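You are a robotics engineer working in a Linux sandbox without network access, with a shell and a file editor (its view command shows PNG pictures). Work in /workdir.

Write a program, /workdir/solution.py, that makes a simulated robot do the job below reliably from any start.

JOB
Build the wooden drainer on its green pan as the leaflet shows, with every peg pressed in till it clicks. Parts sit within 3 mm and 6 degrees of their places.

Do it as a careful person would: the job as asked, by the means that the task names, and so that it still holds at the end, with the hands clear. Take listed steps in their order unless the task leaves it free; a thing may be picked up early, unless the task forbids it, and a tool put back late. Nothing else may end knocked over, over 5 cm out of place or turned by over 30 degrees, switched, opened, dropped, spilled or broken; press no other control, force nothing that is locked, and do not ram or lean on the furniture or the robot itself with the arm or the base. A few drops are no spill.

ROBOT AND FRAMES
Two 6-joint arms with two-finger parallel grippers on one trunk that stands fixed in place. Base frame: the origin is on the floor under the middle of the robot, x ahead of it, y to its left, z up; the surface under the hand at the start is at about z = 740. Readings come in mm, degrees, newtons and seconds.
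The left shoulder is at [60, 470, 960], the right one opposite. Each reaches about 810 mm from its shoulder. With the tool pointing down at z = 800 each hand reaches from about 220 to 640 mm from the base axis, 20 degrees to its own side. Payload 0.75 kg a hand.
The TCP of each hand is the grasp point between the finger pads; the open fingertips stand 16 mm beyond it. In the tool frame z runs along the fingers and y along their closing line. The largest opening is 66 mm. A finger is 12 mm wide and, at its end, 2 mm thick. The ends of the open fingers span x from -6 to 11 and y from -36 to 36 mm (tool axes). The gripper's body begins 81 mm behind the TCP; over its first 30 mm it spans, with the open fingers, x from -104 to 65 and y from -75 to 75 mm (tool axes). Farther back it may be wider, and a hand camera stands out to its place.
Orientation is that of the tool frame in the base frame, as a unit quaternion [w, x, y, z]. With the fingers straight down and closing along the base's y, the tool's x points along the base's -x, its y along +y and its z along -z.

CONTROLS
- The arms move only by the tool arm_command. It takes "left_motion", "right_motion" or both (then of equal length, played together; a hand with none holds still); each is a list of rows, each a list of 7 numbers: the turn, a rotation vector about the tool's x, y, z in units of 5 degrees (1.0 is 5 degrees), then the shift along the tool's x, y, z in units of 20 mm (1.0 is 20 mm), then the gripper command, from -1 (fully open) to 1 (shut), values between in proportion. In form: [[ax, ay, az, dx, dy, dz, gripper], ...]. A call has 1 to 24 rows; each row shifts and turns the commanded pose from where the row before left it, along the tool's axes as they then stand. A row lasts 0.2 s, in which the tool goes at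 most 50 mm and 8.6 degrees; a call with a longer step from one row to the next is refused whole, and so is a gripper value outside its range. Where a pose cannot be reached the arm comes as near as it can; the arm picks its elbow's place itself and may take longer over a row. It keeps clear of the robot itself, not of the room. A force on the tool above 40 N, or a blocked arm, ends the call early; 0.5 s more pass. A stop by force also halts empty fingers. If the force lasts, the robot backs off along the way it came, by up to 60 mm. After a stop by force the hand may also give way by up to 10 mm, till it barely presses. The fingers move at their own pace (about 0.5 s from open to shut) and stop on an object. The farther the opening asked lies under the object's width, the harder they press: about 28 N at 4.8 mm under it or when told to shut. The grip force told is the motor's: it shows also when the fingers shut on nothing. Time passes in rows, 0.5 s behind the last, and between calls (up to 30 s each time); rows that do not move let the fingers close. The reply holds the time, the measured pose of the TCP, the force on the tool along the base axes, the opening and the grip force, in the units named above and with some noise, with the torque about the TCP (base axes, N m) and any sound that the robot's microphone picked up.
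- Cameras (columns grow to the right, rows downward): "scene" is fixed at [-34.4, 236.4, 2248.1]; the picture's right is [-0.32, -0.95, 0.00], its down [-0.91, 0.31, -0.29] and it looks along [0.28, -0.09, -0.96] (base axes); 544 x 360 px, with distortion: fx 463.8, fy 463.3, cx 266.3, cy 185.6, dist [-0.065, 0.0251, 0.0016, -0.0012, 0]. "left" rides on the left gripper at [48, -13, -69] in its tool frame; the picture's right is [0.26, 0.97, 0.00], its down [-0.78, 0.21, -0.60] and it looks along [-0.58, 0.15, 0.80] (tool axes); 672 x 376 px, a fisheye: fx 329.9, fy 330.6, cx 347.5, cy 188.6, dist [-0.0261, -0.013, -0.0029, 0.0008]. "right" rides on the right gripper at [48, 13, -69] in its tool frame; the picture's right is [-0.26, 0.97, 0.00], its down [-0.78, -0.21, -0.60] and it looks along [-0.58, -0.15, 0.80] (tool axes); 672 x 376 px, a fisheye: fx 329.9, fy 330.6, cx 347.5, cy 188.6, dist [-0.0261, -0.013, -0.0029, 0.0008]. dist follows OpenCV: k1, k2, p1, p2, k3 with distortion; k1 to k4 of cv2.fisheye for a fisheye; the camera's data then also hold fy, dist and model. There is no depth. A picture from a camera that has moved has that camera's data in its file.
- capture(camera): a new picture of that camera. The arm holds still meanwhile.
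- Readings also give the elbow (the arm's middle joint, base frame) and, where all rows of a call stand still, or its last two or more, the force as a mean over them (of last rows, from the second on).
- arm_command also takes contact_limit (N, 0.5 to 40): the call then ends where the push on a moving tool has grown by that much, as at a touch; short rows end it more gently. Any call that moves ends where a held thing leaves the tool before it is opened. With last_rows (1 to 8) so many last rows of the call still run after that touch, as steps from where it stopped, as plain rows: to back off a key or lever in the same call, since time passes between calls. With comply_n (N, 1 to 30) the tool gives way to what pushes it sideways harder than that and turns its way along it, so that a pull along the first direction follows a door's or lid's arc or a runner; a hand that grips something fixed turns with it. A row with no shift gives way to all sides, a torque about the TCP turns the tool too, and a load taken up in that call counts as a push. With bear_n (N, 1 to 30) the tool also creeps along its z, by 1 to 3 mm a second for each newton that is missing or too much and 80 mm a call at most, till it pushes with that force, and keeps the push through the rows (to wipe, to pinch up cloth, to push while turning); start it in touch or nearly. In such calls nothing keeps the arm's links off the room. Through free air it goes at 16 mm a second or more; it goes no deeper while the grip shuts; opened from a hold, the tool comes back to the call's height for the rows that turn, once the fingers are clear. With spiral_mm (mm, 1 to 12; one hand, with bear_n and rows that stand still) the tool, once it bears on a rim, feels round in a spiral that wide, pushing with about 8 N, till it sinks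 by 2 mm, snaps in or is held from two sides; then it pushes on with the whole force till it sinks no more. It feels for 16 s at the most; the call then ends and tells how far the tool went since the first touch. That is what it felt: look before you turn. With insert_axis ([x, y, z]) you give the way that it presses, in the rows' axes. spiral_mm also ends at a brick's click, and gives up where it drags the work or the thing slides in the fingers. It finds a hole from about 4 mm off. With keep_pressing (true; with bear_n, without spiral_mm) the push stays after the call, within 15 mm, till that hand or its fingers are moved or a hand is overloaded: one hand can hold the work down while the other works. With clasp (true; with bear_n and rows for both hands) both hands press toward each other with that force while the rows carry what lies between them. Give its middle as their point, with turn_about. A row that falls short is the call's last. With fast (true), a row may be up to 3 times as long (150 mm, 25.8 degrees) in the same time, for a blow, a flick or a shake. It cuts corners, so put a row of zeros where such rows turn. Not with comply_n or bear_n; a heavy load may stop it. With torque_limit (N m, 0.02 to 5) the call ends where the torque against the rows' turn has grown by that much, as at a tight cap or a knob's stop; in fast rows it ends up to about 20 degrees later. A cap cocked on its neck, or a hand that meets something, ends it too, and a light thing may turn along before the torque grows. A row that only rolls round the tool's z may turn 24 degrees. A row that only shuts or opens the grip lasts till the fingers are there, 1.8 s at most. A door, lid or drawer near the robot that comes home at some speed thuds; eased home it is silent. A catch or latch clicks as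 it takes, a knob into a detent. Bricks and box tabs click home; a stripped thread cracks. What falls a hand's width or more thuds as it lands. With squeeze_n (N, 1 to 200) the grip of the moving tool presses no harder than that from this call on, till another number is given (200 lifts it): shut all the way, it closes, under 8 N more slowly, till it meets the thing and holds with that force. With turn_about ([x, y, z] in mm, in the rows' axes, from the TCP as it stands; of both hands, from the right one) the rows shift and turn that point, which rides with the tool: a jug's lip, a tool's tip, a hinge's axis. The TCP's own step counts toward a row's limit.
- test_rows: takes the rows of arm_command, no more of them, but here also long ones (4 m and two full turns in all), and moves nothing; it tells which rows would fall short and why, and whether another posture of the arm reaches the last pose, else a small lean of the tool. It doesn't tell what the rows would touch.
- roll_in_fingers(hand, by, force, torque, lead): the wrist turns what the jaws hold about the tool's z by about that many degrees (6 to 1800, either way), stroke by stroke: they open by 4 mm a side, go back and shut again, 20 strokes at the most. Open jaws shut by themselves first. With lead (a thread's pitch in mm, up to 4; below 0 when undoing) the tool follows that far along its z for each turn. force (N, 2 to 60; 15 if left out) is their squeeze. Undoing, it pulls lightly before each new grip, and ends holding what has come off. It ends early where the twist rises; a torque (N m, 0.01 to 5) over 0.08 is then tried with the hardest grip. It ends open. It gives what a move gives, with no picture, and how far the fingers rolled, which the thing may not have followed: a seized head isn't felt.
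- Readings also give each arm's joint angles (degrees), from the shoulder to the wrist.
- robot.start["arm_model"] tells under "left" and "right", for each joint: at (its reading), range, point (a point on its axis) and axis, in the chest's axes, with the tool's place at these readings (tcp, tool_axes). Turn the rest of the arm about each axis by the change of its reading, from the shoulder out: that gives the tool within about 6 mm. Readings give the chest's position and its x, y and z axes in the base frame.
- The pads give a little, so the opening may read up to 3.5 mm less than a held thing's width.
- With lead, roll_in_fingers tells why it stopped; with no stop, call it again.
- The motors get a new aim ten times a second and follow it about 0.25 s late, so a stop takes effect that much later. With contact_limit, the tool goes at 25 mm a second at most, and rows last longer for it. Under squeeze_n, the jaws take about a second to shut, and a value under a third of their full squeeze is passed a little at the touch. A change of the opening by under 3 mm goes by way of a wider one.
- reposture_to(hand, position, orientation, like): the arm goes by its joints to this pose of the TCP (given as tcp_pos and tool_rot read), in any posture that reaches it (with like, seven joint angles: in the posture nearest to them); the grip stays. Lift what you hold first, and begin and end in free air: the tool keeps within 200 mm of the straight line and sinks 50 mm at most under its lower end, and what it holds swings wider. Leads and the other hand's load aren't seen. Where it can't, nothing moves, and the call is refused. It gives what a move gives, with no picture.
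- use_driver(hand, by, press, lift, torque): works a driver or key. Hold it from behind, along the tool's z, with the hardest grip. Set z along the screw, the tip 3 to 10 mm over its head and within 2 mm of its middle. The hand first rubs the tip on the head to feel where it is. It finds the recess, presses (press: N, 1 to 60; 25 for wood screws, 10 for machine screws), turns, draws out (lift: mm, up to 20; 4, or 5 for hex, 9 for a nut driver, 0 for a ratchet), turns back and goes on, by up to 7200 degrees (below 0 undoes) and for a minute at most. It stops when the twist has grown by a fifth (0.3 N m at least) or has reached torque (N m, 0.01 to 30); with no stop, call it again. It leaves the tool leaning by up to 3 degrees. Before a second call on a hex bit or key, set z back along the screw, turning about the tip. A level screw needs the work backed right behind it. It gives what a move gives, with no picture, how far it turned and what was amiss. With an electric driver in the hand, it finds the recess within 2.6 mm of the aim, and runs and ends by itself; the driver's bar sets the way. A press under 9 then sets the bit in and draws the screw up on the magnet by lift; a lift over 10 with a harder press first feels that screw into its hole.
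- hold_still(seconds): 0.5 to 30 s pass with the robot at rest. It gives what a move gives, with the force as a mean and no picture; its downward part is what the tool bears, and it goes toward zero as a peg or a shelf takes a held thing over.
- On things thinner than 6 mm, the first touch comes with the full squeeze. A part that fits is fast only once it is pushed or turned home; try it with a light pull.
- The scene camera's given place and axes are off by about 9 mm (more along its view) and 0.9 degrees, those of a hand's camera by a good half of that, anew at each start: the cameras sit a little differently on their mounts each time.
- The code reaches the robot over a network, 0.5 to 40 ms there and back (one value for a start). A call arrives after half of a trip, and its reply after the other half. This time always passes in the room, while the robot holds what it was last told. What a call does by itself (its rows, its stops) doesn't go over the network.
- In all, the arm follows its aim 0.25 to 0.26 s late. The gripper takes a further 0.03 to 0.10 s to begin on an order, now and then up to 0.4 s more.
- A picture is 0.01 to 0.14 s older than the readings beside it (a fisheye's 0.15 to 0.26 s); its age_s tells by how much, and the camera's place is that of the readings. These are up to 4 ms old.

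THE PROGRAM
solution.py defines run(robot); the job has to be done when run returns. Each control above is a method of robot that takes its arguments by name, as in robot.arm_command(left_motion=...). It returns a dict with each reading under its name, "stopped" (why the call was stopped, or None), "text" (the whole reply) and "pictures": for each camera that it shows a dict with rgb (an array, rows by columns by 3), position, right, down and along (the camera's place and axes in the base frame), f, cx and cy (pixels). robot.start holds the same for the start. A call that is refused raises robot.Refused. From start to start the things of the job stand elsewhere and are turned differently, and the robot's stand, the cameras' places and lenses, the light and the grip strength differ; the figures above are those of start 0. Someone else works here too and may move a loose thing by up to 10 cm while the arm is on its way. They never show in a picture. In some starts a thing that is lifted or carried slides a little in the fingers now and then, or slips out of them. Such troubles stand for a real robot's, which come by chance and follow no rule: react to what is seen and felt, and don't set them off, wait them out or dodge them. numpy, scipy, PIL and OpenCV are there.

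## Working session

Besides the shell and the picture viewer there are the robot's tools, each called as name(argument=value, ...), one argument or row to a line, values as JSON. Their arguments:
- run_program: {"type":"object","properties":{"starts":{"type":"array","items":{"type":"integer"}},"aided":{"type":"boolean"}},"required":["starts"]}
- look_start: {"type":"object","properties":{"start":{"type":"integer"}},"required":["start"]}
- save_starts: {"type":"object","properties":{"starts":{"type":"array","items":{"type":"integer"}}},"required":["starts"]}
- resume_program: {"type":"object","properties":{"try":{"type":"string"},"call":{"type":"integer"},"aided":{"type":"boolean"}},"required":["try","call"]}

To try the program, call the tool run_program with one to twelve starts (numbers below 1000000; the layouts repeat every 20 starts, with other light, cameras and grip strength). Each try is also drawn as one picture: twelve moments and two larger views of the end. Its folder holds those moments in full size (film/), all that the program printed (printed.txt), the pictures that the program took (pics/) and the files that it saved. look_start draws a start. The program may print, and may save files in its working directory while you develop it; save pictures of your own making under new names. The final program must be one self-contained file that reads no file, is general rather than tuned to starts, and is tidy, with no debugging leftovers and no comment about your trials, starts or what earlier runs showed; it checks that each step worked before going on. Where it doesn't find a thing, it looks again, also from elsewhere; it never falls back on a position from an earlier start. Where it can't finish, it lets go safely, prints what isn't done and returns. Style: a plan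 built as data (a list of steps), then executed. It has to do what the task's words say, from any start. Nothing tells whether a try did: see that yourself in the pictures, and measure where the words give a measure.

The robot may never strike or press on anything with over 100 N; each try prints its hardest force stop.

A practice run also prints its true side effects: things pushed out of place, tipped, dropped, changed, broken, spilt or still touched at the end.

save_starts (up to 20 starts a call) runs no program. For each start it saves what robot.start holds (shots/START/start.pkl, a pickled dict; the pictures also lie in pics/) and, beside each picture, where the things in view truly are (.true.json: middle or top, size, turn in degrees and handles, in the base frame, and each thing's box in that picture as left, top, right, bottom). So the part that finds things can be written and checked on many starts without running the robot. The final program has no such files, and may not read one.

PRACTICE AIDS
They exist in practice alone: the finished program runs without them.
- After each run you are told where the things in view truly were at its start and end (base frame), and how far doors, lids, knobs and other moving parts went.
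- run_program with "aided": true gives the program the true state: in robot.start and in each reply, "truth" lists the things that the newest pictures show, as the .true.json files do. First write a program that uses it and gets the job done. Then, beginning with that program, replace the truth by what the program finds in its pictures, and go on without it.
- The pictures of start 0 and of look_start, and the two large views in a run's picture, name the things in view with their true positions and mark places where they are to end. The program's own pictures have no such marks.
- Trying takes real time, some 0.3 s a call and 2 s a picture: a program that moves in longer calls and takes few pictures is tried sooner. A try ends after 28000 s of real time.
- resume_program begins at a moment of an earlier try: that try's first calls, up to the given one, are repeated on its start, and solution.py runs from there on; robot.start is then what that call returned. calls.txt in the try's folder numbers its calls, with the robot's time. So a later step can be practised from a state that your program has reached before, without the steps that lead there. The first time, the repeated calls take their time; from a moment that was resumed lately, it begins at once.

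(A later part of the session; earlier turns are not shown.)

```bash
cd /workdir && cat src/a_geometry.py src/d_belief.py src/e_arm.py
```

```text
import itertools
from collections import namedtuple

import cv2
import numpy as np
from scipy.spatial.transform import Rotation


# ---------------------------------------------------------------- geometry
# Lengths are in mm and angles in degrees. A pose is a 4 x 4 matrix; a step is a
# small turn and shift (6 numbers). Most helpers also take stacks of them.

RAD = np.pi / 180
EX, EY, EZ = np.eye(3)
DOWN = np.diag([-1.0, 1.0, -1.0])


class Trouble(Exception):
    """A step did not work out."""


def norm(v):
    return np.sqrt(np.einsum("...i,...i", v, v))


def unit(v):
    v = np.asarray(v, float)
    return v / (norm(v)[..., None] + 1e-12)


def wrap(angle, period=360.0):
    return (angle + period / 2) % period - period / 2


def skew(v):
    return np.cross(np.eye(3), np.asarray(v)[..., None, :])


def turn(vector):
    vector = np.asarray(vector, float)
    if vector.ndim == 1:
        return cv2.Rodrigues(vector * RAD)[0]
    return Rotation.from_rotvec(vector.reshape(-1, 3) * RAD).as_matrix().reshape(vector.shape + (3,))


def turn_of(matrix):
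    return Rotation.from_matrix(matrix[..., :3, :3]).as_rotvec(degrees=True)


def turn_about(axis, angle):
    i, j = (axis + 1) % 3, (axis + 2) % 3
    out = np.zeros(np.shape(angle) + (3, 3))
    out[..., axis, axis] = 1
    out[..., i, i] = out[..., j, j] = np.cos(np.radians(angle))
    out[..., j, i] = np.sin(np.radians(angle))
    out[..., i, j] = -out[..., j, i]
    return out


def rx(angle):
    return turn_about(0, angle)


def ry(angle):
    return turn_about(1, angle)


def rz(angle):
    return turn_about(2, angle)


def pose(rotation=np.eye(3), position=(0, 0, 0)):
    out = np.zeros(np.broadcast_shapes(np.shape(rotation)[:-2], np.shape(position)[:-1]) + (4, 4))
    out[..., :3, :3], out[..., :3, 3], out[..., 3, 3] = rotation, position, 1
    return out


def at(x, y, z):
    return pose(position=(x, y, z))


def inverse(frame):
    back = np.swapaxes(frame[..., :3, :3], -1, -2)
    return pose(back, -(back @ frame[..., :3, 3:])[..., 0])


def apply(frame, points):
    points = np.asarray(points, float)
    turned = points @ np.swapaxes(frame[..., :3, :3], -1, -2)
    return turned + (frame[..., :3, 3] if points.ndim == 1 else frame[..., None, :3, 3])


def shifted(frame, offset):
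    return pose(frame[..., :3, :3], frame[..., :3, 3] + offset)


def stepped(step):
    return pose(turn(step[..., :3]), step[..., 3:])


def step_of(frame):
    return np.concatenate([turn_of(frame), frame[..., :3, 3]], -1)


def adjoint(frame):
    """Maps a step in the frame's own axes to the same motion in the outer axes."""
    out = np.zeros((6, 6))
    out[:3, :3] = out[3:, 3:] = frame[:3, :3]
    out[3:, :3] = skew(frame[:3, 3]) @ frame[:3, :3] * RAD
    return out


def spread(sigma, about=np.eye(4)):
    """The covariance of steps of these sizes along and round the axes of a frame."""
    return adjoint(about) * np.square(sigma) @ adjoint(about).T


def heading(v):
    return np.degrees(np.arctan2(v[..., 1], v[..., 0]))


def angle_between(a, b):
    return np.degrees(np.arccos(np.clip((unit(a) * unit(b)).sum(-1), -1, 1)))


def swing(a, b):
    """The shortest rotation that takes direction a to direction b."""
    return turn(unit(np.cross(a, b)) * angle_between(a, b))


def lattice(low, high, spacing):
    """Points on the surface of a box."""
    axes = [np.linspace(a, b, int(np.ceil((b - a) / spacing)) + 1) for a, b in zip(low, high)]
    points = np.stack(np.meshgrid(*axes), -1).reshape(-1, 3)
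    return points[(np.isclose(points, low) | np.isclose(points, high)).any(1)]
# ---------------------------------------------------------------- kinematics
# Poses here are measured from the arm's shoulder.

SHOULDERS = {"left": (60.0, 470.0, 960.0), "right": (60.0, -470.0, 960.0)}
UPPER_ARM, FOREARM, HAND = np.array([59.6, 0.0, 300.0]), 300.0, 199.8
JOINT_LOW = np.array([-100.0, -60.0, 34.0, -168.0, 14.0, -168.0])
JOINT_HIGH = np.array([100.0, 64.0, 165.0, 168.0, 120.0, 168.0])


def chain(joints):
    """The frames of upper arm, forearm, wrist and tool."""
    waist, shoulder, elbow, roll, bend, spin = np.moveaxis(np.asarray(joints, float), -1, 0)
    upper = pose(rz(waist) @ ry(shoulder))
    fore = upper @ pose(ry(elbow - 90) @ rx(roll), UPPER_ARM)
    wrist = fore @ pose(ry(bend) @ rx(spin), FOREARM * EX)
    return upper, fore, wrist, wrist @ pose(ry(90), HAND * EX)


def joints_for(tool):
    """The joint angles that reach a tool pose, or a stretched arm that points there."""
    wrist = tool[..., :3, 3] - HAND * tool[..., :3, 2]
    upper, span = norm(UPPER_ARM), norm(wrist)

    def corner(near, far):
        return np.degrees(np.arccos(np.clip((near ** 2 + span ** 2 - far ** 2) / (2 * near * span), -1, 1)))

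    waist, lean = heading(wrist), angle_between(wrist, EZ)
    shoulder = lean - corner(upper, FOREARM) - angle_between(UPPER_ARM, EZ)
    pitch = lean + corner(FOREARM, upper)
    hand = ry(90 - pitch) @ rz(-waist) @ tool[..., :3, :3] @ ry(-90)
    wrist_angles = np.degrees([np.arctan2(hand[..., 1, 0], -hand[..., 2, 0]), np.arccos(np.clip(hand[..., 0, 0], -1, 1)),
                               np.arctan2(hand[..., 0, 1], hand[..., 0, 2])])
    return np.stack([waist, shoulder, pitch - shoulder, *wrist_angles], -1)


def joint_slopes(joints):
    """The tool's step, in its own axes, for one degree of each joint."""
    upper, fore, wrist, tool = chain(joints)
    axes = np.array([EZ, upper[:3, 1], upper[:3, 1], fore[:3, 0], fore[:3, 1], wrist[:3, 0]])
    levers = tool[:3, 3] - np.array([link[:3, 3] for link in (upper, upper, fore, fore, wrist, wrist)])
    return np.c_[axes @ tool[:3, :3], np.cross(axes, levers) @ tool[:3, :3] * RAD].T


def joint_room(joints):
    return np.minimum(joints - JOINT_LOW, JOINT_HIGH - joints).min(-1)


# ---------------------------------------------------------------- belief

class Belief:
    """One Kalman filter over the errors of all frames: arms, cameras and things."""

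    def __init__(self):
        self.frames, self.cov = [], np.zeros((0, 0))

    def add(self, frame):
        self.frames.append(frame)
        self.cov = np.pad(self.cov, (0, 6))
        return slice(len(self.cov) - 6, len(self.cov))

    def relative(self, viewer, frame):
        """The frame as seen from the viewer: its pose, its slope over all errors and its covariance."""
        world = frame.world()
        slope = adjoint(inverse(world)) @ (frame.slope() - viewer.slope())
        return inverse(viewer.world()) @ world, slope, slope @ self.cov @ slope.T

    def fuse(self, viewer, frame, measured, info, pull, floor):
        """Takes in a measured relative pose, with its information, the pull left at it and its least error."""
        total = np.zeros(len(self.cov))
        for _ in range(4):
            expected, slope, cov = self.relative(viewer, frame)
            gain = self.cov @ slope.T @ np.linalg.inv(np.eye(6) + info @ (cov + floor))
            steps = gain @ (pull + info @ (step_of(inverse(expected) @ measured) + slope @ total)) - total
            total += steps
            for each in self.frames:
                each.correct(steps[each.index])
            if abs(steps).max() < 0.5:
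                break
        self.cov -= gain @ info @ (slope @ self.cov)
        self.cov = (self.cov + self.cov.T) / 2


class Frame:
    """An uncertain pose that rides on its parent."""

    def __init__(self, belief, parent, local, sigma):
        self.belief, self.index = belief, belief.add(self)
        self.put(parent, local, sigma)

    def put(self, parent, local, sigma, pivot=np.eye(4)):
        """Sets the frame anew; from now on its doubts are steps of the pivot, given in its own axes."""
        self.parent, self.local, self.pivot = parent, local, pivot
        self.doubt(sigma, keep=0.0)

    def doubt(self, sigma, keep=1.0):
        cov = self.belief.cov
        cov[self.index] *= keep
        cov[:, self.index] *= keep
        cov[self.index, self.index] += spread(sigma, self.pivot)

    def world(self):
        return self.parent.world() @ self.local if self.parent else self.local

    def slope(self):
        slope = self.parent.slope() if self.parent else np.zeros((6, len(self.belief.cov)))
        slope[:, self.index] = adjoint(self.world()) @ self.own_slope()
        return slope

    def own_slope(self):
        return np.eye(6)

    def correct(self, step):
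        self.local = self.local @ stepped(step)

    def relabel(self, turned):
        """Names the axes of a symmetric thing another way."""
        self.local, self.pivot = self.local @ turned, inverse(turned) @ self.pivot
        cov, change = self.belief.cov, adjoint(inverse(turned))
        cov[self.index] = change @ cov[self.index]
        cov[:, self.index] = cov[:, self.index] @ change.T

    def rides_on(self, frame):
        return self is frame or (self.parent is not None and self.parent.rides_on(frame))


class Linkage(Frame):
    """The tool as the joints place it; its errors are the offsets of their readings."""

    def __init__(self, belief, parent, sigma):
        super().__init__(belief, parent, pose(), sigma)
        self.joints, self.offsets = np.zeros(6), np.zeros(6)

    def own_slope(self):
        return joint_slopes(self.joints + self.offsets)

    def correct(self, step):
        self.offsets = self.offsets + step
        self.local = chain(self.joints + self.offsets)[-1]
# ---------------------------------------------------------------- arms

OPEN, SHUT = 66.0, 0.0
PINCH = np.array([4.0, 0.0, 10.0])
PLAY = np.array([0.15, 0.15, 0.15, 0.5, 0.5, 0.5])
FRICTION = np.array([0.14, 1.1, 0.42, 0.15, 0.2, 0.25])
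JITTER = np.array([0.05, 0.1, 0.1, 0.15, 0.15, 0.1])
STIFFNESS = np.array([43.0, 265.0, 227.0, 78.0, 37.0, 10.4]) * 1000


class Lag:
    """Learns how far each joint rests from its command: an offset, and a band of friction around it."""

    def __init__(self, commanded):
        self.offset, self.band = np.zeros(6), FRICTION.copy()
        self.cov = np.diag(np.r_[np.zeros(6), 0.1 + 0.3 * FRICTION, 0.3 * FRICTION] ** 2)
        self.lose_command(commanded, (0.8, 0.8, 0.3, 4, 4, 7))

    def lose_command(self, commanded, sigma):
        self.cov[:6] = self.cov[:, :6] = 0
        self.cov[:6, :6] = spread(sigma, commanded)

    @staticmethod
    def load(joints):
        return np.r_[1, 0.2 + norm(chain(joints)[2][:2, 3]) / 550, 1, 1, 1, 1]

    def lead(self, joints, sense):
        return (sense * self.band - self.offset) * self.load(joints)

    def learn(self, joints, aim, sense, run):
        """Takes in where a free move ended; returns the correction of the commanded pose."""
        moved, load = run > 0.1, np.diag(self.load(joints))
        drift = np.r_[np.zeros(6), 0.3 + FRICTION, 0.5 * FRICTION]
        self.cov += np.diag(drift ** 2) * (0.05 ** 2 + 0.04 ** 2 * min(norm(run), 50))
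        by_command = np.linalg.pinv(joint_slopes(aim)) @ adjoint(inverse(chain(aim)[-1]))
        slope = np.c_[by_command, load, -sense * load][moved]
        gain = self.cov @ slope.T @ np.linalg.inv(slope @ self.cov @ slope.T + np.diag(JITTER[moved] ** 2))
        step = gain @ (joints - aim + self.lead(joints, sense))[moved]
        self.cov -= gain @ slope @ self.cov
        self.offset += step[6:12]
        self.band = np.clip(self.band + step[12:], 0.3 * FRICTION, 2 * FRICTION)
        return stepped(step[:6])


class Arm:
    """One arm: turns joint paths into rows and leads each joint by what its friction holds back."""

    def __init__(self, robot, belief, side):
        self.robot, self.side = robot, side
        self.base = Frame(belief, None, pose(position=SHOULDERS[side]), (0.5, 0.5, 0.5, 8, 8, 8))
        self.links = Linkage(belief, self.base, (0.8, 0.8, 1.0, 2.5, 3.0, 3.0))
        self.tool = Frame(belief, self.links, pose(), PLAY)
        self.read(robot.start)
        self.commanded, self.aim = chain(self.joints)[-1], self.joints
        self.mount = inverse(shifted(self.commanded, SHOULDERS[side])) @ camera_pose(robot.start["pictures"][side])
        self.eye = Frame(belief, self.tool, self.mount, (0.4, 0.4, 0.4, 4, 4, 8))
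        self.lag = Lag(self.commanded)
        self.opening, self.load, self.calibrated, self.heard = OPEN, None, [], ""

    @property
    def joints(self):
        return self.links.joints

    def read(self, reply):
        w, x, y, z = reply[self.side + "_tool_rot"]
        self.read_pose(pose(Rotation.from_quat([x, y, z, w]).as_matrix(), reply[self.side + "_tcp_pos"]))
        self.width = reply[self.side + "_gripper_width"]

    def read_pose(self, tool):
        joints = joints_for(shifted(tool, -np.array(SHOULDERS[self.side])))
        keep = np.exp(-0.02 - norm(joints - self.joints) / 30)
        self.links.joints = joints
        self.links.correct(0.0)
        self.links.doubt(np.full(6, 0.03 * np.sqrt(1 - keep)))
        self.tool.local = stepped(keep * step_of(self.tool.local))
        self.tool.doubt(PLAY * np.sqrt(1 - keep ** 2), keep)

    def solve(self, tool):
        """The joint readings at which the tool truly has this pose."""
        return joints_for(inverse(self.base.local) @ tool @ inverse(self.tool.local)) - self.links.offsets

    def frames(self, joints):
        upper, fore, wrist, tool = (self.base.local @ link for link in chain(joints + self.links.offsets))
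        return upper, fore, wrist, tool @ self.tool.local

    def line_to(self, target):
        start = self.tool.world()
        step = step_of(inverse(start) @ target)
        return self.solve(start @ stepped(np.linspace(0, 1, 2 + int(norm(step) / 8))[:, None] * step))

    def follow(self, path, pace=1.0, force=None):
        """Runs along a joint path. With a force (N, base axes) the tool is in touch and ends pushing so."""
        if joint_room(path[-1]) < -4:
            raise Trouble(f"the {self.side} arm does not reach that far")
        rows, expected, sense, run = [], self.joints, np.zeros(6), np.zeros(6)
        waypoints = paced(path, pace)
        for count, joints in enumerate(waypoints, 1):
            change = np.where(abs(joints - expected) > 0.03, joints - expected, 0.0)
            run = np.where(change * sense < 0, 0, run) + abs(change)
            sense = np.where(change, np.sign(change), sense)
            expected = expected + change
            self.aim = np.where(sense, expected + self.lag.lead(expected, sense), self.aim)
            push = 0.0 if force is None else self.sag_under(joints, force) * count / len(waypoints)
            rows += self.rows_to(self.aim + push)
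        reply = self.send(rows + self.rows_to(self.aim + push))
        if force is None:
            self.commanded = self.lag.learn(self.joints, self.aim, sense, run) @ self.commanded
            self.aim = joints_for(self.commanded)
        return reply

    def sag_under(self, joints, force):
        torques = (force @ chain(joints)[-1][:3, :3]) @ joint_slopes(joints)[3:] / RAD
        return np.degrees(torques / STIFFNESS)

    def rest(self, opening=None):
        """Stops pushing on anything, and then sets the fingers."""
        self.aim = self.joints + self.lag.lead(self.joints, 0)
        rows = self.rows_to(self.aim) + self.rows_to(self.aim)
        if opening is not None:
            self.opening = opening
            rows += self.rows_to(self.aim)
        return self.send(rows)

    def grip(self, opening):
        self.opening = opening
        return self.send(self.rows_to(self.aim) + self.rows_to(self.aim))

    def rows_to(self, joints):
        step = step_of(inverse(self.commanded) @ chain(joints)[-1])
        count = 1 + int(max(norm(step[:3]) / 8.4, norm(step[3:]) / 49))
        poses = self.commanded @ stepped(np.linspace(0, 1, count + 1)[:, None] * step)
        self.commanded = poses[-1]
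        rows = step_of(inverse(poses[:-1]) @ poses[1:]) / (5, 5, 5, 20, 20, 20)
        return [row + [1 - 2 * self.opening / OPEN] for row in rows.round(7).tolist()]

    def send(self, rows):
        for first in range(0, len(rows), 24):
            reply = self.robot.arm_command(**{self.side + "_motion": rows[first:first + 24]})
            self.read(reply)
            self.heard += reply["text"]
            if reply["stopped"]:
                self.commanded, self.aim = chain(self.joints)[-1], self.joints
                self.lag.lose_command(self.commanded, (0.5, 0.5, 0.5, 4, 4, 4))
                raise Trouble(f"the {self.side} arm was stopped: {reply['stopped']}")
        return reply


def paced(path, pace):
    """Waypoints along a joint path, one for each row, starting and ending gently."""
    path = np.asarray(path)
    tools = chain(path)[-1]
    steps = step_of(inverse(tools[:-1]) @ tools[1:])
    effort = np.max([norm(steps[:, :3]) / 7, norm(steps[:, 3:]) / 40, abs(np.diff(path, axis=0)).max(1) / 10], 0)
    along = np.r_[0, np.cumsum(effort + 1e-9)] / pace
    count = int(along[-1] + min(4, 2 * np.sqrt(along[-1]))) + 1
    speed = np.minimum(np.minimum(np.arange(count), np.arange(count)[::-1]) + 1, 4)
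    marks = np.cumsum(speed) / speed.sum() * along[-1]
    return np.array([np.interp(marks, along, column) for column in path.T]).T


def joint_line(*corners):
    legs = [np.linspace(a, b, 2 + int((abs(b - a) / (1.5, 1.5, 2, 4, 4, 6)).max())) for a, b in zip(corners, corners[1:])]
    return np.vstack(legs)
```

```bash
cd /workdir && cat src/f_fit.py src/g_scene.py
```

```text
# ---------------------------------------------------------------- matching shapes with a picture

Fit = namedtuple("Fit", "placed info pull floor score seen share")


class Matcher:
    """Fits a rigid group of bodies to a view.

    Bodies are (shape, pose in the group's frame), blockers (shape, pose in the camera's
    frame), and "placed" is always the group's pose in the camera's frame.
    """

    def __init__(self, view, bodies, blockers=()):
        self.view, self.bodies, self.blockers = view, bodies, list(blockers)

    def samples(self, placed):
        """The edge samples that no body hides, and the weight that they have without the blockers."""
        rows = []
        for shape, local in self.bodies:
            edges = shape.edges(inverse(placed @ local)[:3, 3])
            rows.append(np.c_[apply(local, edges[:, :3]), edges[:, 3:6] @ local[:3, :3].T, edges[:, 6:]])
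        rows = self.unhidden(np.vstack(rows), placed, [(shape, placed @ local) for shape, local in self.bodies])
        ahead = unit(apply(placed, rows[:, :3]))[:, 2] > 0.4
        return self.unhidden(rows[ahead], placed, self.blockers), rows[:, 6].sum()

    @staticmethod
    def unhidden(rows, placed, blockers):
        for shape, where in blockers:
            back = inverse(where)
            rows = rows[~shape.hides(back[:3, 3], apply(back @ placed, rows[:, :3]))]
        return rows

    def linearise(self, placed, rows):
        """Pixels, edge normals, the pixels' slopes over a step of the group, and weights."""
        points = apply(placed, rows[:, :3])
        uv = self.view.project(points)
        by_shift = np.stack([self.view.project(points + 0.01 * axis) - uv for axis in placed[:3, :3].T], -1) / 0.01
        tangents = np.einsum("nij,nj->ni", by_shift, rows[:, 3:6])
        slopes = np.concatenate([-by_shift @ skew(rows[:, :3]) * RAD, by_shift], -1)
        return uv, unit(tangents[:, ::-1] * (1, -1)), slopes, rows[:, 6] * np.minimum(norm(tangents) / 4, 1)

    def fit(self, placed, cov):
        """The best fit within the covariance, or None where too little can be seen."""
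        rows = self.samples(placed)[0]
        uv, normals, slopes, weights = self.linearise(placed, rows)
        shown = self.view.shows(uv)
        if weights[shown].sum() < 6:
            return None
        vague = np.sqrt(np.einsum("nij,jk,nik->n", slopes[shown], cov, slopes[shown]).mean())
        starts = [np.zeros(6)]
        if vague > 2.5:
            near = weights * (abs(uv - (self.view.width / 2, self.view.height / 2))
                              < np.array([self.view.width, self.view.height]) / 2 + vague).all(1)
            starts = starts * int(vague < 8) + self.search(uv, normals, slopes, near, cov, vague)
        results = [self.refine(placed, cov, start) for start in starts]
        return max(results, key=lambda result: result[0])[1]

    def search(self, uv, normals, slopes, weights, cov, vague):
        """A few unlike steps that lay the edges on edges of the picture."""
        random = np.random.default_rng(0)
        bins = direction_bins(normals)
        odds = weights / np.sqrt(np.bincount(bins, weights, BINS) + 0.03 * weights.sum())[bins]
        chosen = np.searchsorted(np.cumsum(odds), (np.arange(200) + 0.5) / 200 * odds.sum())
        root = np.linalg.cholesky(cov)
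        moves = (slopes[chosen] @ root).reshape(-1, 6).T
        tries = random.normal(size=(int(np.clip(20 * vague ** 2, 600, 5000)), 6)) * 1.2
        for reach in [r for r in (8, 4) if r < vague] + [2, 2]:
            spots = uv[chosen] + (tries @ moves).reshape(len(tries), -1, 2)
            scores = self.view.edge_map(reach)[(bins[chosen],) + self.view.pixels(spots)].mean(1)
            best = tries[np.argsort(0.002 * norm(tries) ** 2 - scores)[:30]]
            scatter = np.linalg.cholesky(np.linalg.inv(moves @ moves.T / 200 / (0.4 * reach) ** 2 + 4 * np.eye(6)))
            tries = np.vstack([best, np.repeat(best, 30, 0) + random.normal(size=(900, 6)) @ scatter.T])
        kept = []
        for one in best:
            if all(abs((one - other) @ moves).max() > 5 for other in kept):
                kept.append(one)
        return [root @ one for one in kept[:2]]

    def refine(self, expected, cov, step):
        prior = np.linalg.inv(cov)
        for reach, blur, afresh in ((6, 2.5, True), (4, 1.3, False), (2, 0.8, True)):
            placed = expected @ stepped(step)
            if afresh:
                rows, whole = self.samples(placed)
                rows = rows[self.view.shows(self.view.project(apply(placed, rows[:, :3])))]
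                if len(rows) < 6:
                    return -np.inf, None
            uv, normals, slopes, weights = self.linearise(placed, rows)
            slopes = np.einsum("ni,nij->nj", normals, slopes)
            offsets, clear = self.view.edges_near(uv, normals, rows[:, 7], reach)
            change = np.zeros(6)
            for _ in range(6):
                miss, trust = match(offsets - (slopes @ change)[:, None], clear, blur)
                weighted = slopes.T * (trust * weights / (2 * blur) ** 2)
                info = weighted @ slopes
                pull = weighted @ miss + info @ (step + change)
                change = np.linalg.solve(info + prior, pull) - step
            step = step_of(stepped(step) @ stepped(change))
        placed = expected @ stepped(step)
        fit = Fit(placed, info, pull - info @ np.linalg.solve(info + prior, pull),
                  self.floor(placed, rows, uv, normals, trust * weights + 1e-9),
                  self.score(rows, weights, trust), weights.sum(), rows[:, 6].sum() / whole)
        return fit.score * min(1, fit.seen / 20) - 0.003 * step @ prior @ step, fit

    @staticmethod
    def score(rows, weights, trust):
        """The share of edges borne out, with extra weight on those across the weakest axis."""
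        across = weights[:, None] * (1 - unit(rows[:, 3:6]) ** 2)
        overall = trust @ weights / weights.sum()
        return np.sqrt(overall * ((trust @ across + 2 * overall) / (across.sum(0) + 2)).min())

    def tint_match(self, placed):
        """From 0.6 to 1, how well the colour of the first body suits it."""
        shape, local = self.bodies[0]
        uv = self.view.project(apply(placed @ local, shape.core()))
        uv = uv[self.view.shows(uv)]
        if shape.tint is None or not len(uv):
            return 1.0
        tint = np.median(np.log(self.view.colours(uv[None])[0].clip(0) + 3) @ [[1, 1], [0, -2], [-1, 1]], 0)
        return max(0.6, 1 - abs(tint - np.clip(tint, *shape.tint)) @ (1, 2))

    @staticmethod
    def floor(placed, rows, uv, normals, weights):
        """The error of a fit that more samples would not lessen."""
        middle = np.average(rows[:, :3], 0, weights)
        ray = middle - inverse(placed)[:3, 3]
        extent = np.sqrt(np.average((normals * (uv - np.average(uv, 0, weights))).sum(1) ** 2, 0, weights))
        cov = np.diag(np.repeat([0.1 + 6 / (extent + 5), 0.1 + norm(ray) / 1500], 3) ** 2)
        cov[3:, 3:] += np.outer(ray, ray) * (0.002 + 0.25 / (extent + 1)) ** 2
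        return adjoint(at(*middle)) @ cov @ adjoint(at(*middle)).T


def template(bodies, rest, count=80):
    """Points and headings of the top edges of a resting group, with the rarer headings favoured."""
    rows = []
    for shape, local in bodies:
        where = rest @ local
        edges = shape.edges(apply(inverse(where), where[:3, 3] + 1e4 * EZ))
        points, tangents = apply(where, edges[:, :3]), unit(edges[:, 3:6] @ where[:3, :3].T)
        top = points[:, 2].max(initial=0)
        keep = (points[:, 2] > top - 4) & (abs(tangents[:, 2]) < 0.5)
        rows.append(np.c_[points[:, :2], np.full(len(points), round(top)), heading(tangents), edges[:, 6]][keep])
    rows = np.vstack(rows)
    sector = np.round(rows[:, 3] / 90).astype(int) % 2
    odds = np.cumsum(rows[:, 4] / np.sqrt(np.bincount(sector, rows[:, 4])[sector]))
    rows = rows[np.searchsorted(odds, (np.arange(count) + 0.5) / count * odds[-1])]
    return rows[:, :3], rows[:, 3]


def proposals(view, bodies, rest, yaws, low, high, count=40):
    """Poses, between the corners low and high, at which the top edges of the resting group show best."""
    cell, headings = 3.0, 12
    camera, edge_map = view.eye.world(), view.edge_map(3 if view.fisheye else 1)
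    points, directions = template(bodies, rest)
    rim = int(norm(points[:, :2]).max() / cell) + 2
    nx, ny = ((np.asarray(high) - low) / cell).astype(int) + 1
    x, y = np.meshgrid(low[0] + cell * np.arange(-rim, nx + rim), low[1] + cell * np.arange(-rim, ny + rim), indexing="ij")
    layers = {}
    for z in set(points[:, 2]):
        ground = apply(inverse(camera), np.stack([x, y, np.full_like(x, z)], -1))
        uv = view.project(ground)
        by_x, by_y = ((view.project(ground + camera[axis, :3]) - uv).astype(np.float32) for axis in (0, 1))
        pixels = view.pixels(uv)
        for k, a in enumerate(np.arange(headings) * np.pi / headings):
            across = (direction_bins(by_x * float(np.cos(a)) + by_y * float(np.sin(a))) + BINS // 2) % BINS
            layers[z, k] = edge_map[(across,) + pixels]
    scores = np.zeros((len(yaws), nx, ny), np.float32)
    for total, yaw in zip(scores, yaws):
        cells = np.round(points @ rz(yaw)[:2].T / cell).astype(int) + rim
        for (i, j), z, k in zip(cells, points[:, 2], np.round((directions + yaw) * headings / 180) % headings):
            total += layers[z, k][i:i + nx, j:j + ny]
    best, found = scores.max(0), []
    for _ in range(count):
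        i, j = np.unravel_index(best.argmax(), best.shape)
        found.append(pose(rz(yaws[scores[:, i, j].argmax()]), (low[0] + cell * i, low[1] + cell * j, 0)) @ rest)
        best[max(i - 5, 0):i + 6, max(j - 5, 0):j + 6] = -np.inf
    return found
# ---------------------------------------------------------------- the scene

HAND_BOXES = [((-27, -76, -122), (27, 76, -78)), ((-27, -55, -78), (27, 55, -60)), ((27, -27, -98), (66, 27, -60)),
              ((-106, -24, -142), (-27, 24, -92)), ((-28, -32, -230), (28, 32, -122))]
FINGER_EDGE = [(-19.06, 4.95, -34), (-10, 2.42, -9), (-1.1, -0.12, 15), (8.9, 0.29, 16), (16.87, 20.54, -26.5)]
FLAT = np.array([0.05, 0.05, 8, 50, 50, 0.2])
ANYHOW = np.array([8.0, 8, 8, 50, 50, 8])
SNUG = np.array([0.5, 0.5, 0.5, 0.4, 0.4, 0.4])
TRUSTED, CERTAIN = 0.45, 0.6


def box(frame, low, high):
    return frame @ at(*np.add(low, high) / 2), abs(np.subtract(high, low)) / 2


def arm_boxes(links):
    upper, fore, _, tool = links
    return [box(upper, (-30, -35, 0), (70, 35, 330)), box(fore, (-30, -45, -30), (330, 45, 30))] + [
        box(tool, *corners) for corners in HAND_BOXES]


def hand_and_arm(arm, joints=None):
    links = arm.frames(arm.joints if joints is None else joints)
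    return arm_boxes(links) + finger_boxes(links[-1], arm.width if joints is None else OPEN)


def finger_shape(side):
    shape = Shape("finger", (0, 0, 0))
    shape.path(np.array(FINGER_EDGE) * (1, side, 1), 1, -side, spacing=1.0)
    return shape


FINGERS = {side: finger_shape(side) for side in (-1, 1)}


class Thing(Frame):
    def __init__(self, belief, shape):
        super().__init__(belief, None, pose(), np.zeros(6))
        self.shape, self.name, self.found = shape, shape.name, False


class Scene:
    """What the robot knows of its arms and of the things, kept up to date from pictures."""

    def __init__(self, robot):
        self.robot, self.belief, self.things = robot, Belief(), []
        self.left, self.right = self.arms = [Arm(robot, self.belief, side) for side in SHOULDERS]
        self.overhead = Frame(self.belief, None, camera_pose(robot.start["pictures"]["scene"]), (0.7, 0.7, 0.7, 7, 7, 14))
        self.pan, self.stand, self.pot = map(self.add, (PAN, STAND, POT))
        self.bars = [self.add(shape) for shape in (GLASS_RAIL, PLATE_RAIL, PLATE_RAIL, BEARER, BEARER)]
        for shape, local in ON_STAND:
            self.add(shape).put(self.stand, local, SNUG)
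        for arm in self.arms:
            arm.sight = View(arm.eye, robot.start["pictures"][arm.side])
            self.calibrate(arm, arm.sight)
            self.cover_fingers(arm.sight, arm)

    def add(self, shape):
        self.things.append(Thing(self.belief, shape))
        return self.things[-1]

    def other(self, arm):
        return self.left if arm is self.right else self.right

    def holder(self, thing):
        return next((arm for arm in self.arms if arm.load is thing), None)

    def capture(self, arm=None):
        name = arm.side if arm else "scene"
        return self.view_of(arm, self.robot.capture(camera=name)["pictures"][name])

    def view_of(self, arm, data):
        """The picture as a view that knows what the robot's own parts hide."""
        view = View(arm.eye if arm else self.overhead, data)
        if arm:
            arm.read_pose(camera_pose(data) @ inverse(arm.mount))
            if not arm.load and len(arm.calibrated) < 6:
                self.calibrate(arm, view)
            self.cover_fingers(view, arm)
        for each in self.arms:
            for frame, half in hand_and_arm(each) if each is not arm else ():
                placed = inverse(view.eye.world()) @ frame
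                if arm:
                    view.blockers.append((block(half), placed))
                else:
                    view.cover(apply(placed, lattice(-half, half, 1000)), 2)
        return view

    @staticmethod
    def cover_fingers(view, arm):
        for side, hull in itertools.product((-1, 1), FINGER_HULLS):
            view.cover(apply(inverse(arm.eye.local), (hull + EY * arm.width / 2) * (1, side, 1)), 4)

    def calibrate(self, arm, view):
        """Places the hand's camera by the outline of the fingers."""
        fingers = [(shape, at(0, side * arm.width / 2, 0)) for side, shape in FINGERS.items()]
        placed, _, cov = self.belief.relative(view.eye, arm.tool)
        fit = Matcher(view, fingers).fit(placed, cov + np.diag(SNUG ** 2))
        if fit and fit.score > 0.5:
            self.fuse(view, arm.tool, fit)
            arm.calibrated.append(arm.width)

    def fuse(self, view, frame, fit):
        self.belief.fuse(view.eye, frame, fit.placed, fit.info, fit.pull, fit.floor)

    def matcher(self, view, thing, alone=False):
        """Matches the thing, and unless alone all that rides on it; the other things may hide it."""
        group = [each for each in self.things if each is thing or (not alone and each.rides_on(thing))]
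        to_thing, to_camera = inverse(thing.world()), inverse(view.eye.world())
        return Matcher(view, [(each.shape, to_thing @ each.world()) for each in group],
                       [(each.shape, to_camera @ each.world()) for each in self.things if each.found and each not in group]
                       + view.blockers)

    def track(self, view, thing, alone=False, slack=None):
        """Follows the thing in the view. True if it is there, False if not, None if that cannot be seen.

        With slack, it may have moved by about that step.
        """
        placed, _, cov = self.belief.relative(view.eye, thing)
        if slack is not None:
            cov = cov + spread(slack, thing.pivot)
        fit = self.matcher(view, thing, alone).fit(placed, 1.5 * cov + np.diag((SNUG / 2) ** 2))
        if fit is None or fit.seen < 12:
            return None
        if fit.score < TRUSTED:
            return False if fit.share > 0.3 else None
        if slack is not None:
            thing.doubt(slack)
        self.fuse(view, thing, fit)
        return True

    def sightings(self, view, things, low, high):
        """Pairs of thing and fit for what of their kinds lies between low and high, the clearest first."""
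        camera, seen = view.eye.world(), []
        taken = [(thing.shape, inverse(camera) @ thing.world()) for thing in self.things if thing.found]

        def vacant(shape, placed):
            return not any(overlap(shape, placed, *body) for body in taken)

        for thing in {thing.shape: thing for thing in things}.values():
            matcher, shape = self.matcher(view, thing), thing.shape
            for rest, yaws, odds in rests(shape):
                cov = spread((2.5, 2.5, 1.5, 3, 3, 6), pose(rest[:3, :3].T))
                guesses = inverse(camera) @ np.array(proposals(view, matcher.bodies, rest, yaws, low, high))
                for guess in itertools.islice((guess for guess in guesses if vacant(shape, guess)), 4 if view.fisheye else 10):
                    fit = matcher.fit(guess, cov)
                    if fit and fit.score > TRUSTED and fit.share > 0.3 and abs(camera[2] @ fit.placed[:, 3] - rest[2, 3]) < 22:
                        seen.append((thing, fit._replace(score=fit.score * odds * matcher.tint_match(fit.placed))))
        for thing, fit in sorted(seen, key=lambda pair: (TRUSTED - pair[1].score) * pair[1].seen):
            if fit.score > TRUSTED and vacant(thing.shape, fit.placed):
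                taken.append((thing.shape, fit.placed))
                yield thing, fit

    def detect(self, view, things, low, high):
        """Looks between low and high for those of the things that are not found."""
        wanted = [thing for thing in things if not thing.found]
        for kind, fit in list(self.sightings(view, wanted, low, high)):
            thing = next((each for each in wanted if each.shape is kind.shape and not each.found), None)
            if thing and fit.score > CERTAIN and fit.share > (0.5 if thing is self.pan else 0.7):
                where = view.eye.world() @ fit.placed
                if thing.shape in (PAN, STAND):
                    height = rests(thing.shape)[0][0][2, 3]
                    thing.put(None, pose(rz(heading(where[:3, 0])), (*where[:2, 3], height)), FLAT)
                else:
                    thing.put(None, where, ANYHOW)
                for each in self.things:
                    each.found |= each.rides_on(thing)
                self.fuse(view, thing, fit)


def rests(shape):
    """The ways in which a thing may lie on the table, each with the turns to try and its odds."""
    if shape is PAN:
        return [(at(0, 0, TABLE + PAN.half[2]), np.arange(0, 360, 2), 1.0)]
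    if shape is STAND:
        return [(at(0, 0, TABLE + MAT), np.arange(-14, 15, 2), 1.0)]
    if shape.round:
        ways = [(ry(90), 180, 1.0)]
    elif shape is DIVIDER:
        ways = [(rx(90), 360, 1.0)]
    elif shape is POT:
        ways = [(rx(0), 180, 1.0)]
    else:
        ways = [(rx(0), 180, 1.0), (rx(90), 360, 0.94), (rx(180), 180, 0.86)]
    return [(pose(way, (0, 0, TABLE + MAT / 2 + abs(way[2]) @ shape.half)), np.arange(0, period, 250 / shape.half.max()), odds)
            for way, period, odds in ways]


def box_distance(half, points):
    outside = abs(points) - half
    return norm(np.maximum(outside, 0)) + np.minimum(outside.max(-1), 0)


def overlap(shape, where, other_shape, other_where):
    """Whether two bodies, given in a camera's frame, claim much the same room."""
    for (a, a_pose), (b, b_pose) in itertools.permutations([(shape, where), (other_shape, other_where)]):
        points = apply(a_pose, lattice(5 - np.maximum(a.half, 5), np.maximum(a.half, 5) - 5, 12))
        inside = [box_distance(b.half, apply(inverse(b_pose), points * scale)) < 1 for scale in (0.93, 0.965, 1, 1.035, 1.07)]
        if np.any(inside, 0).mean() > 0.2:
            return True
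    return False
```

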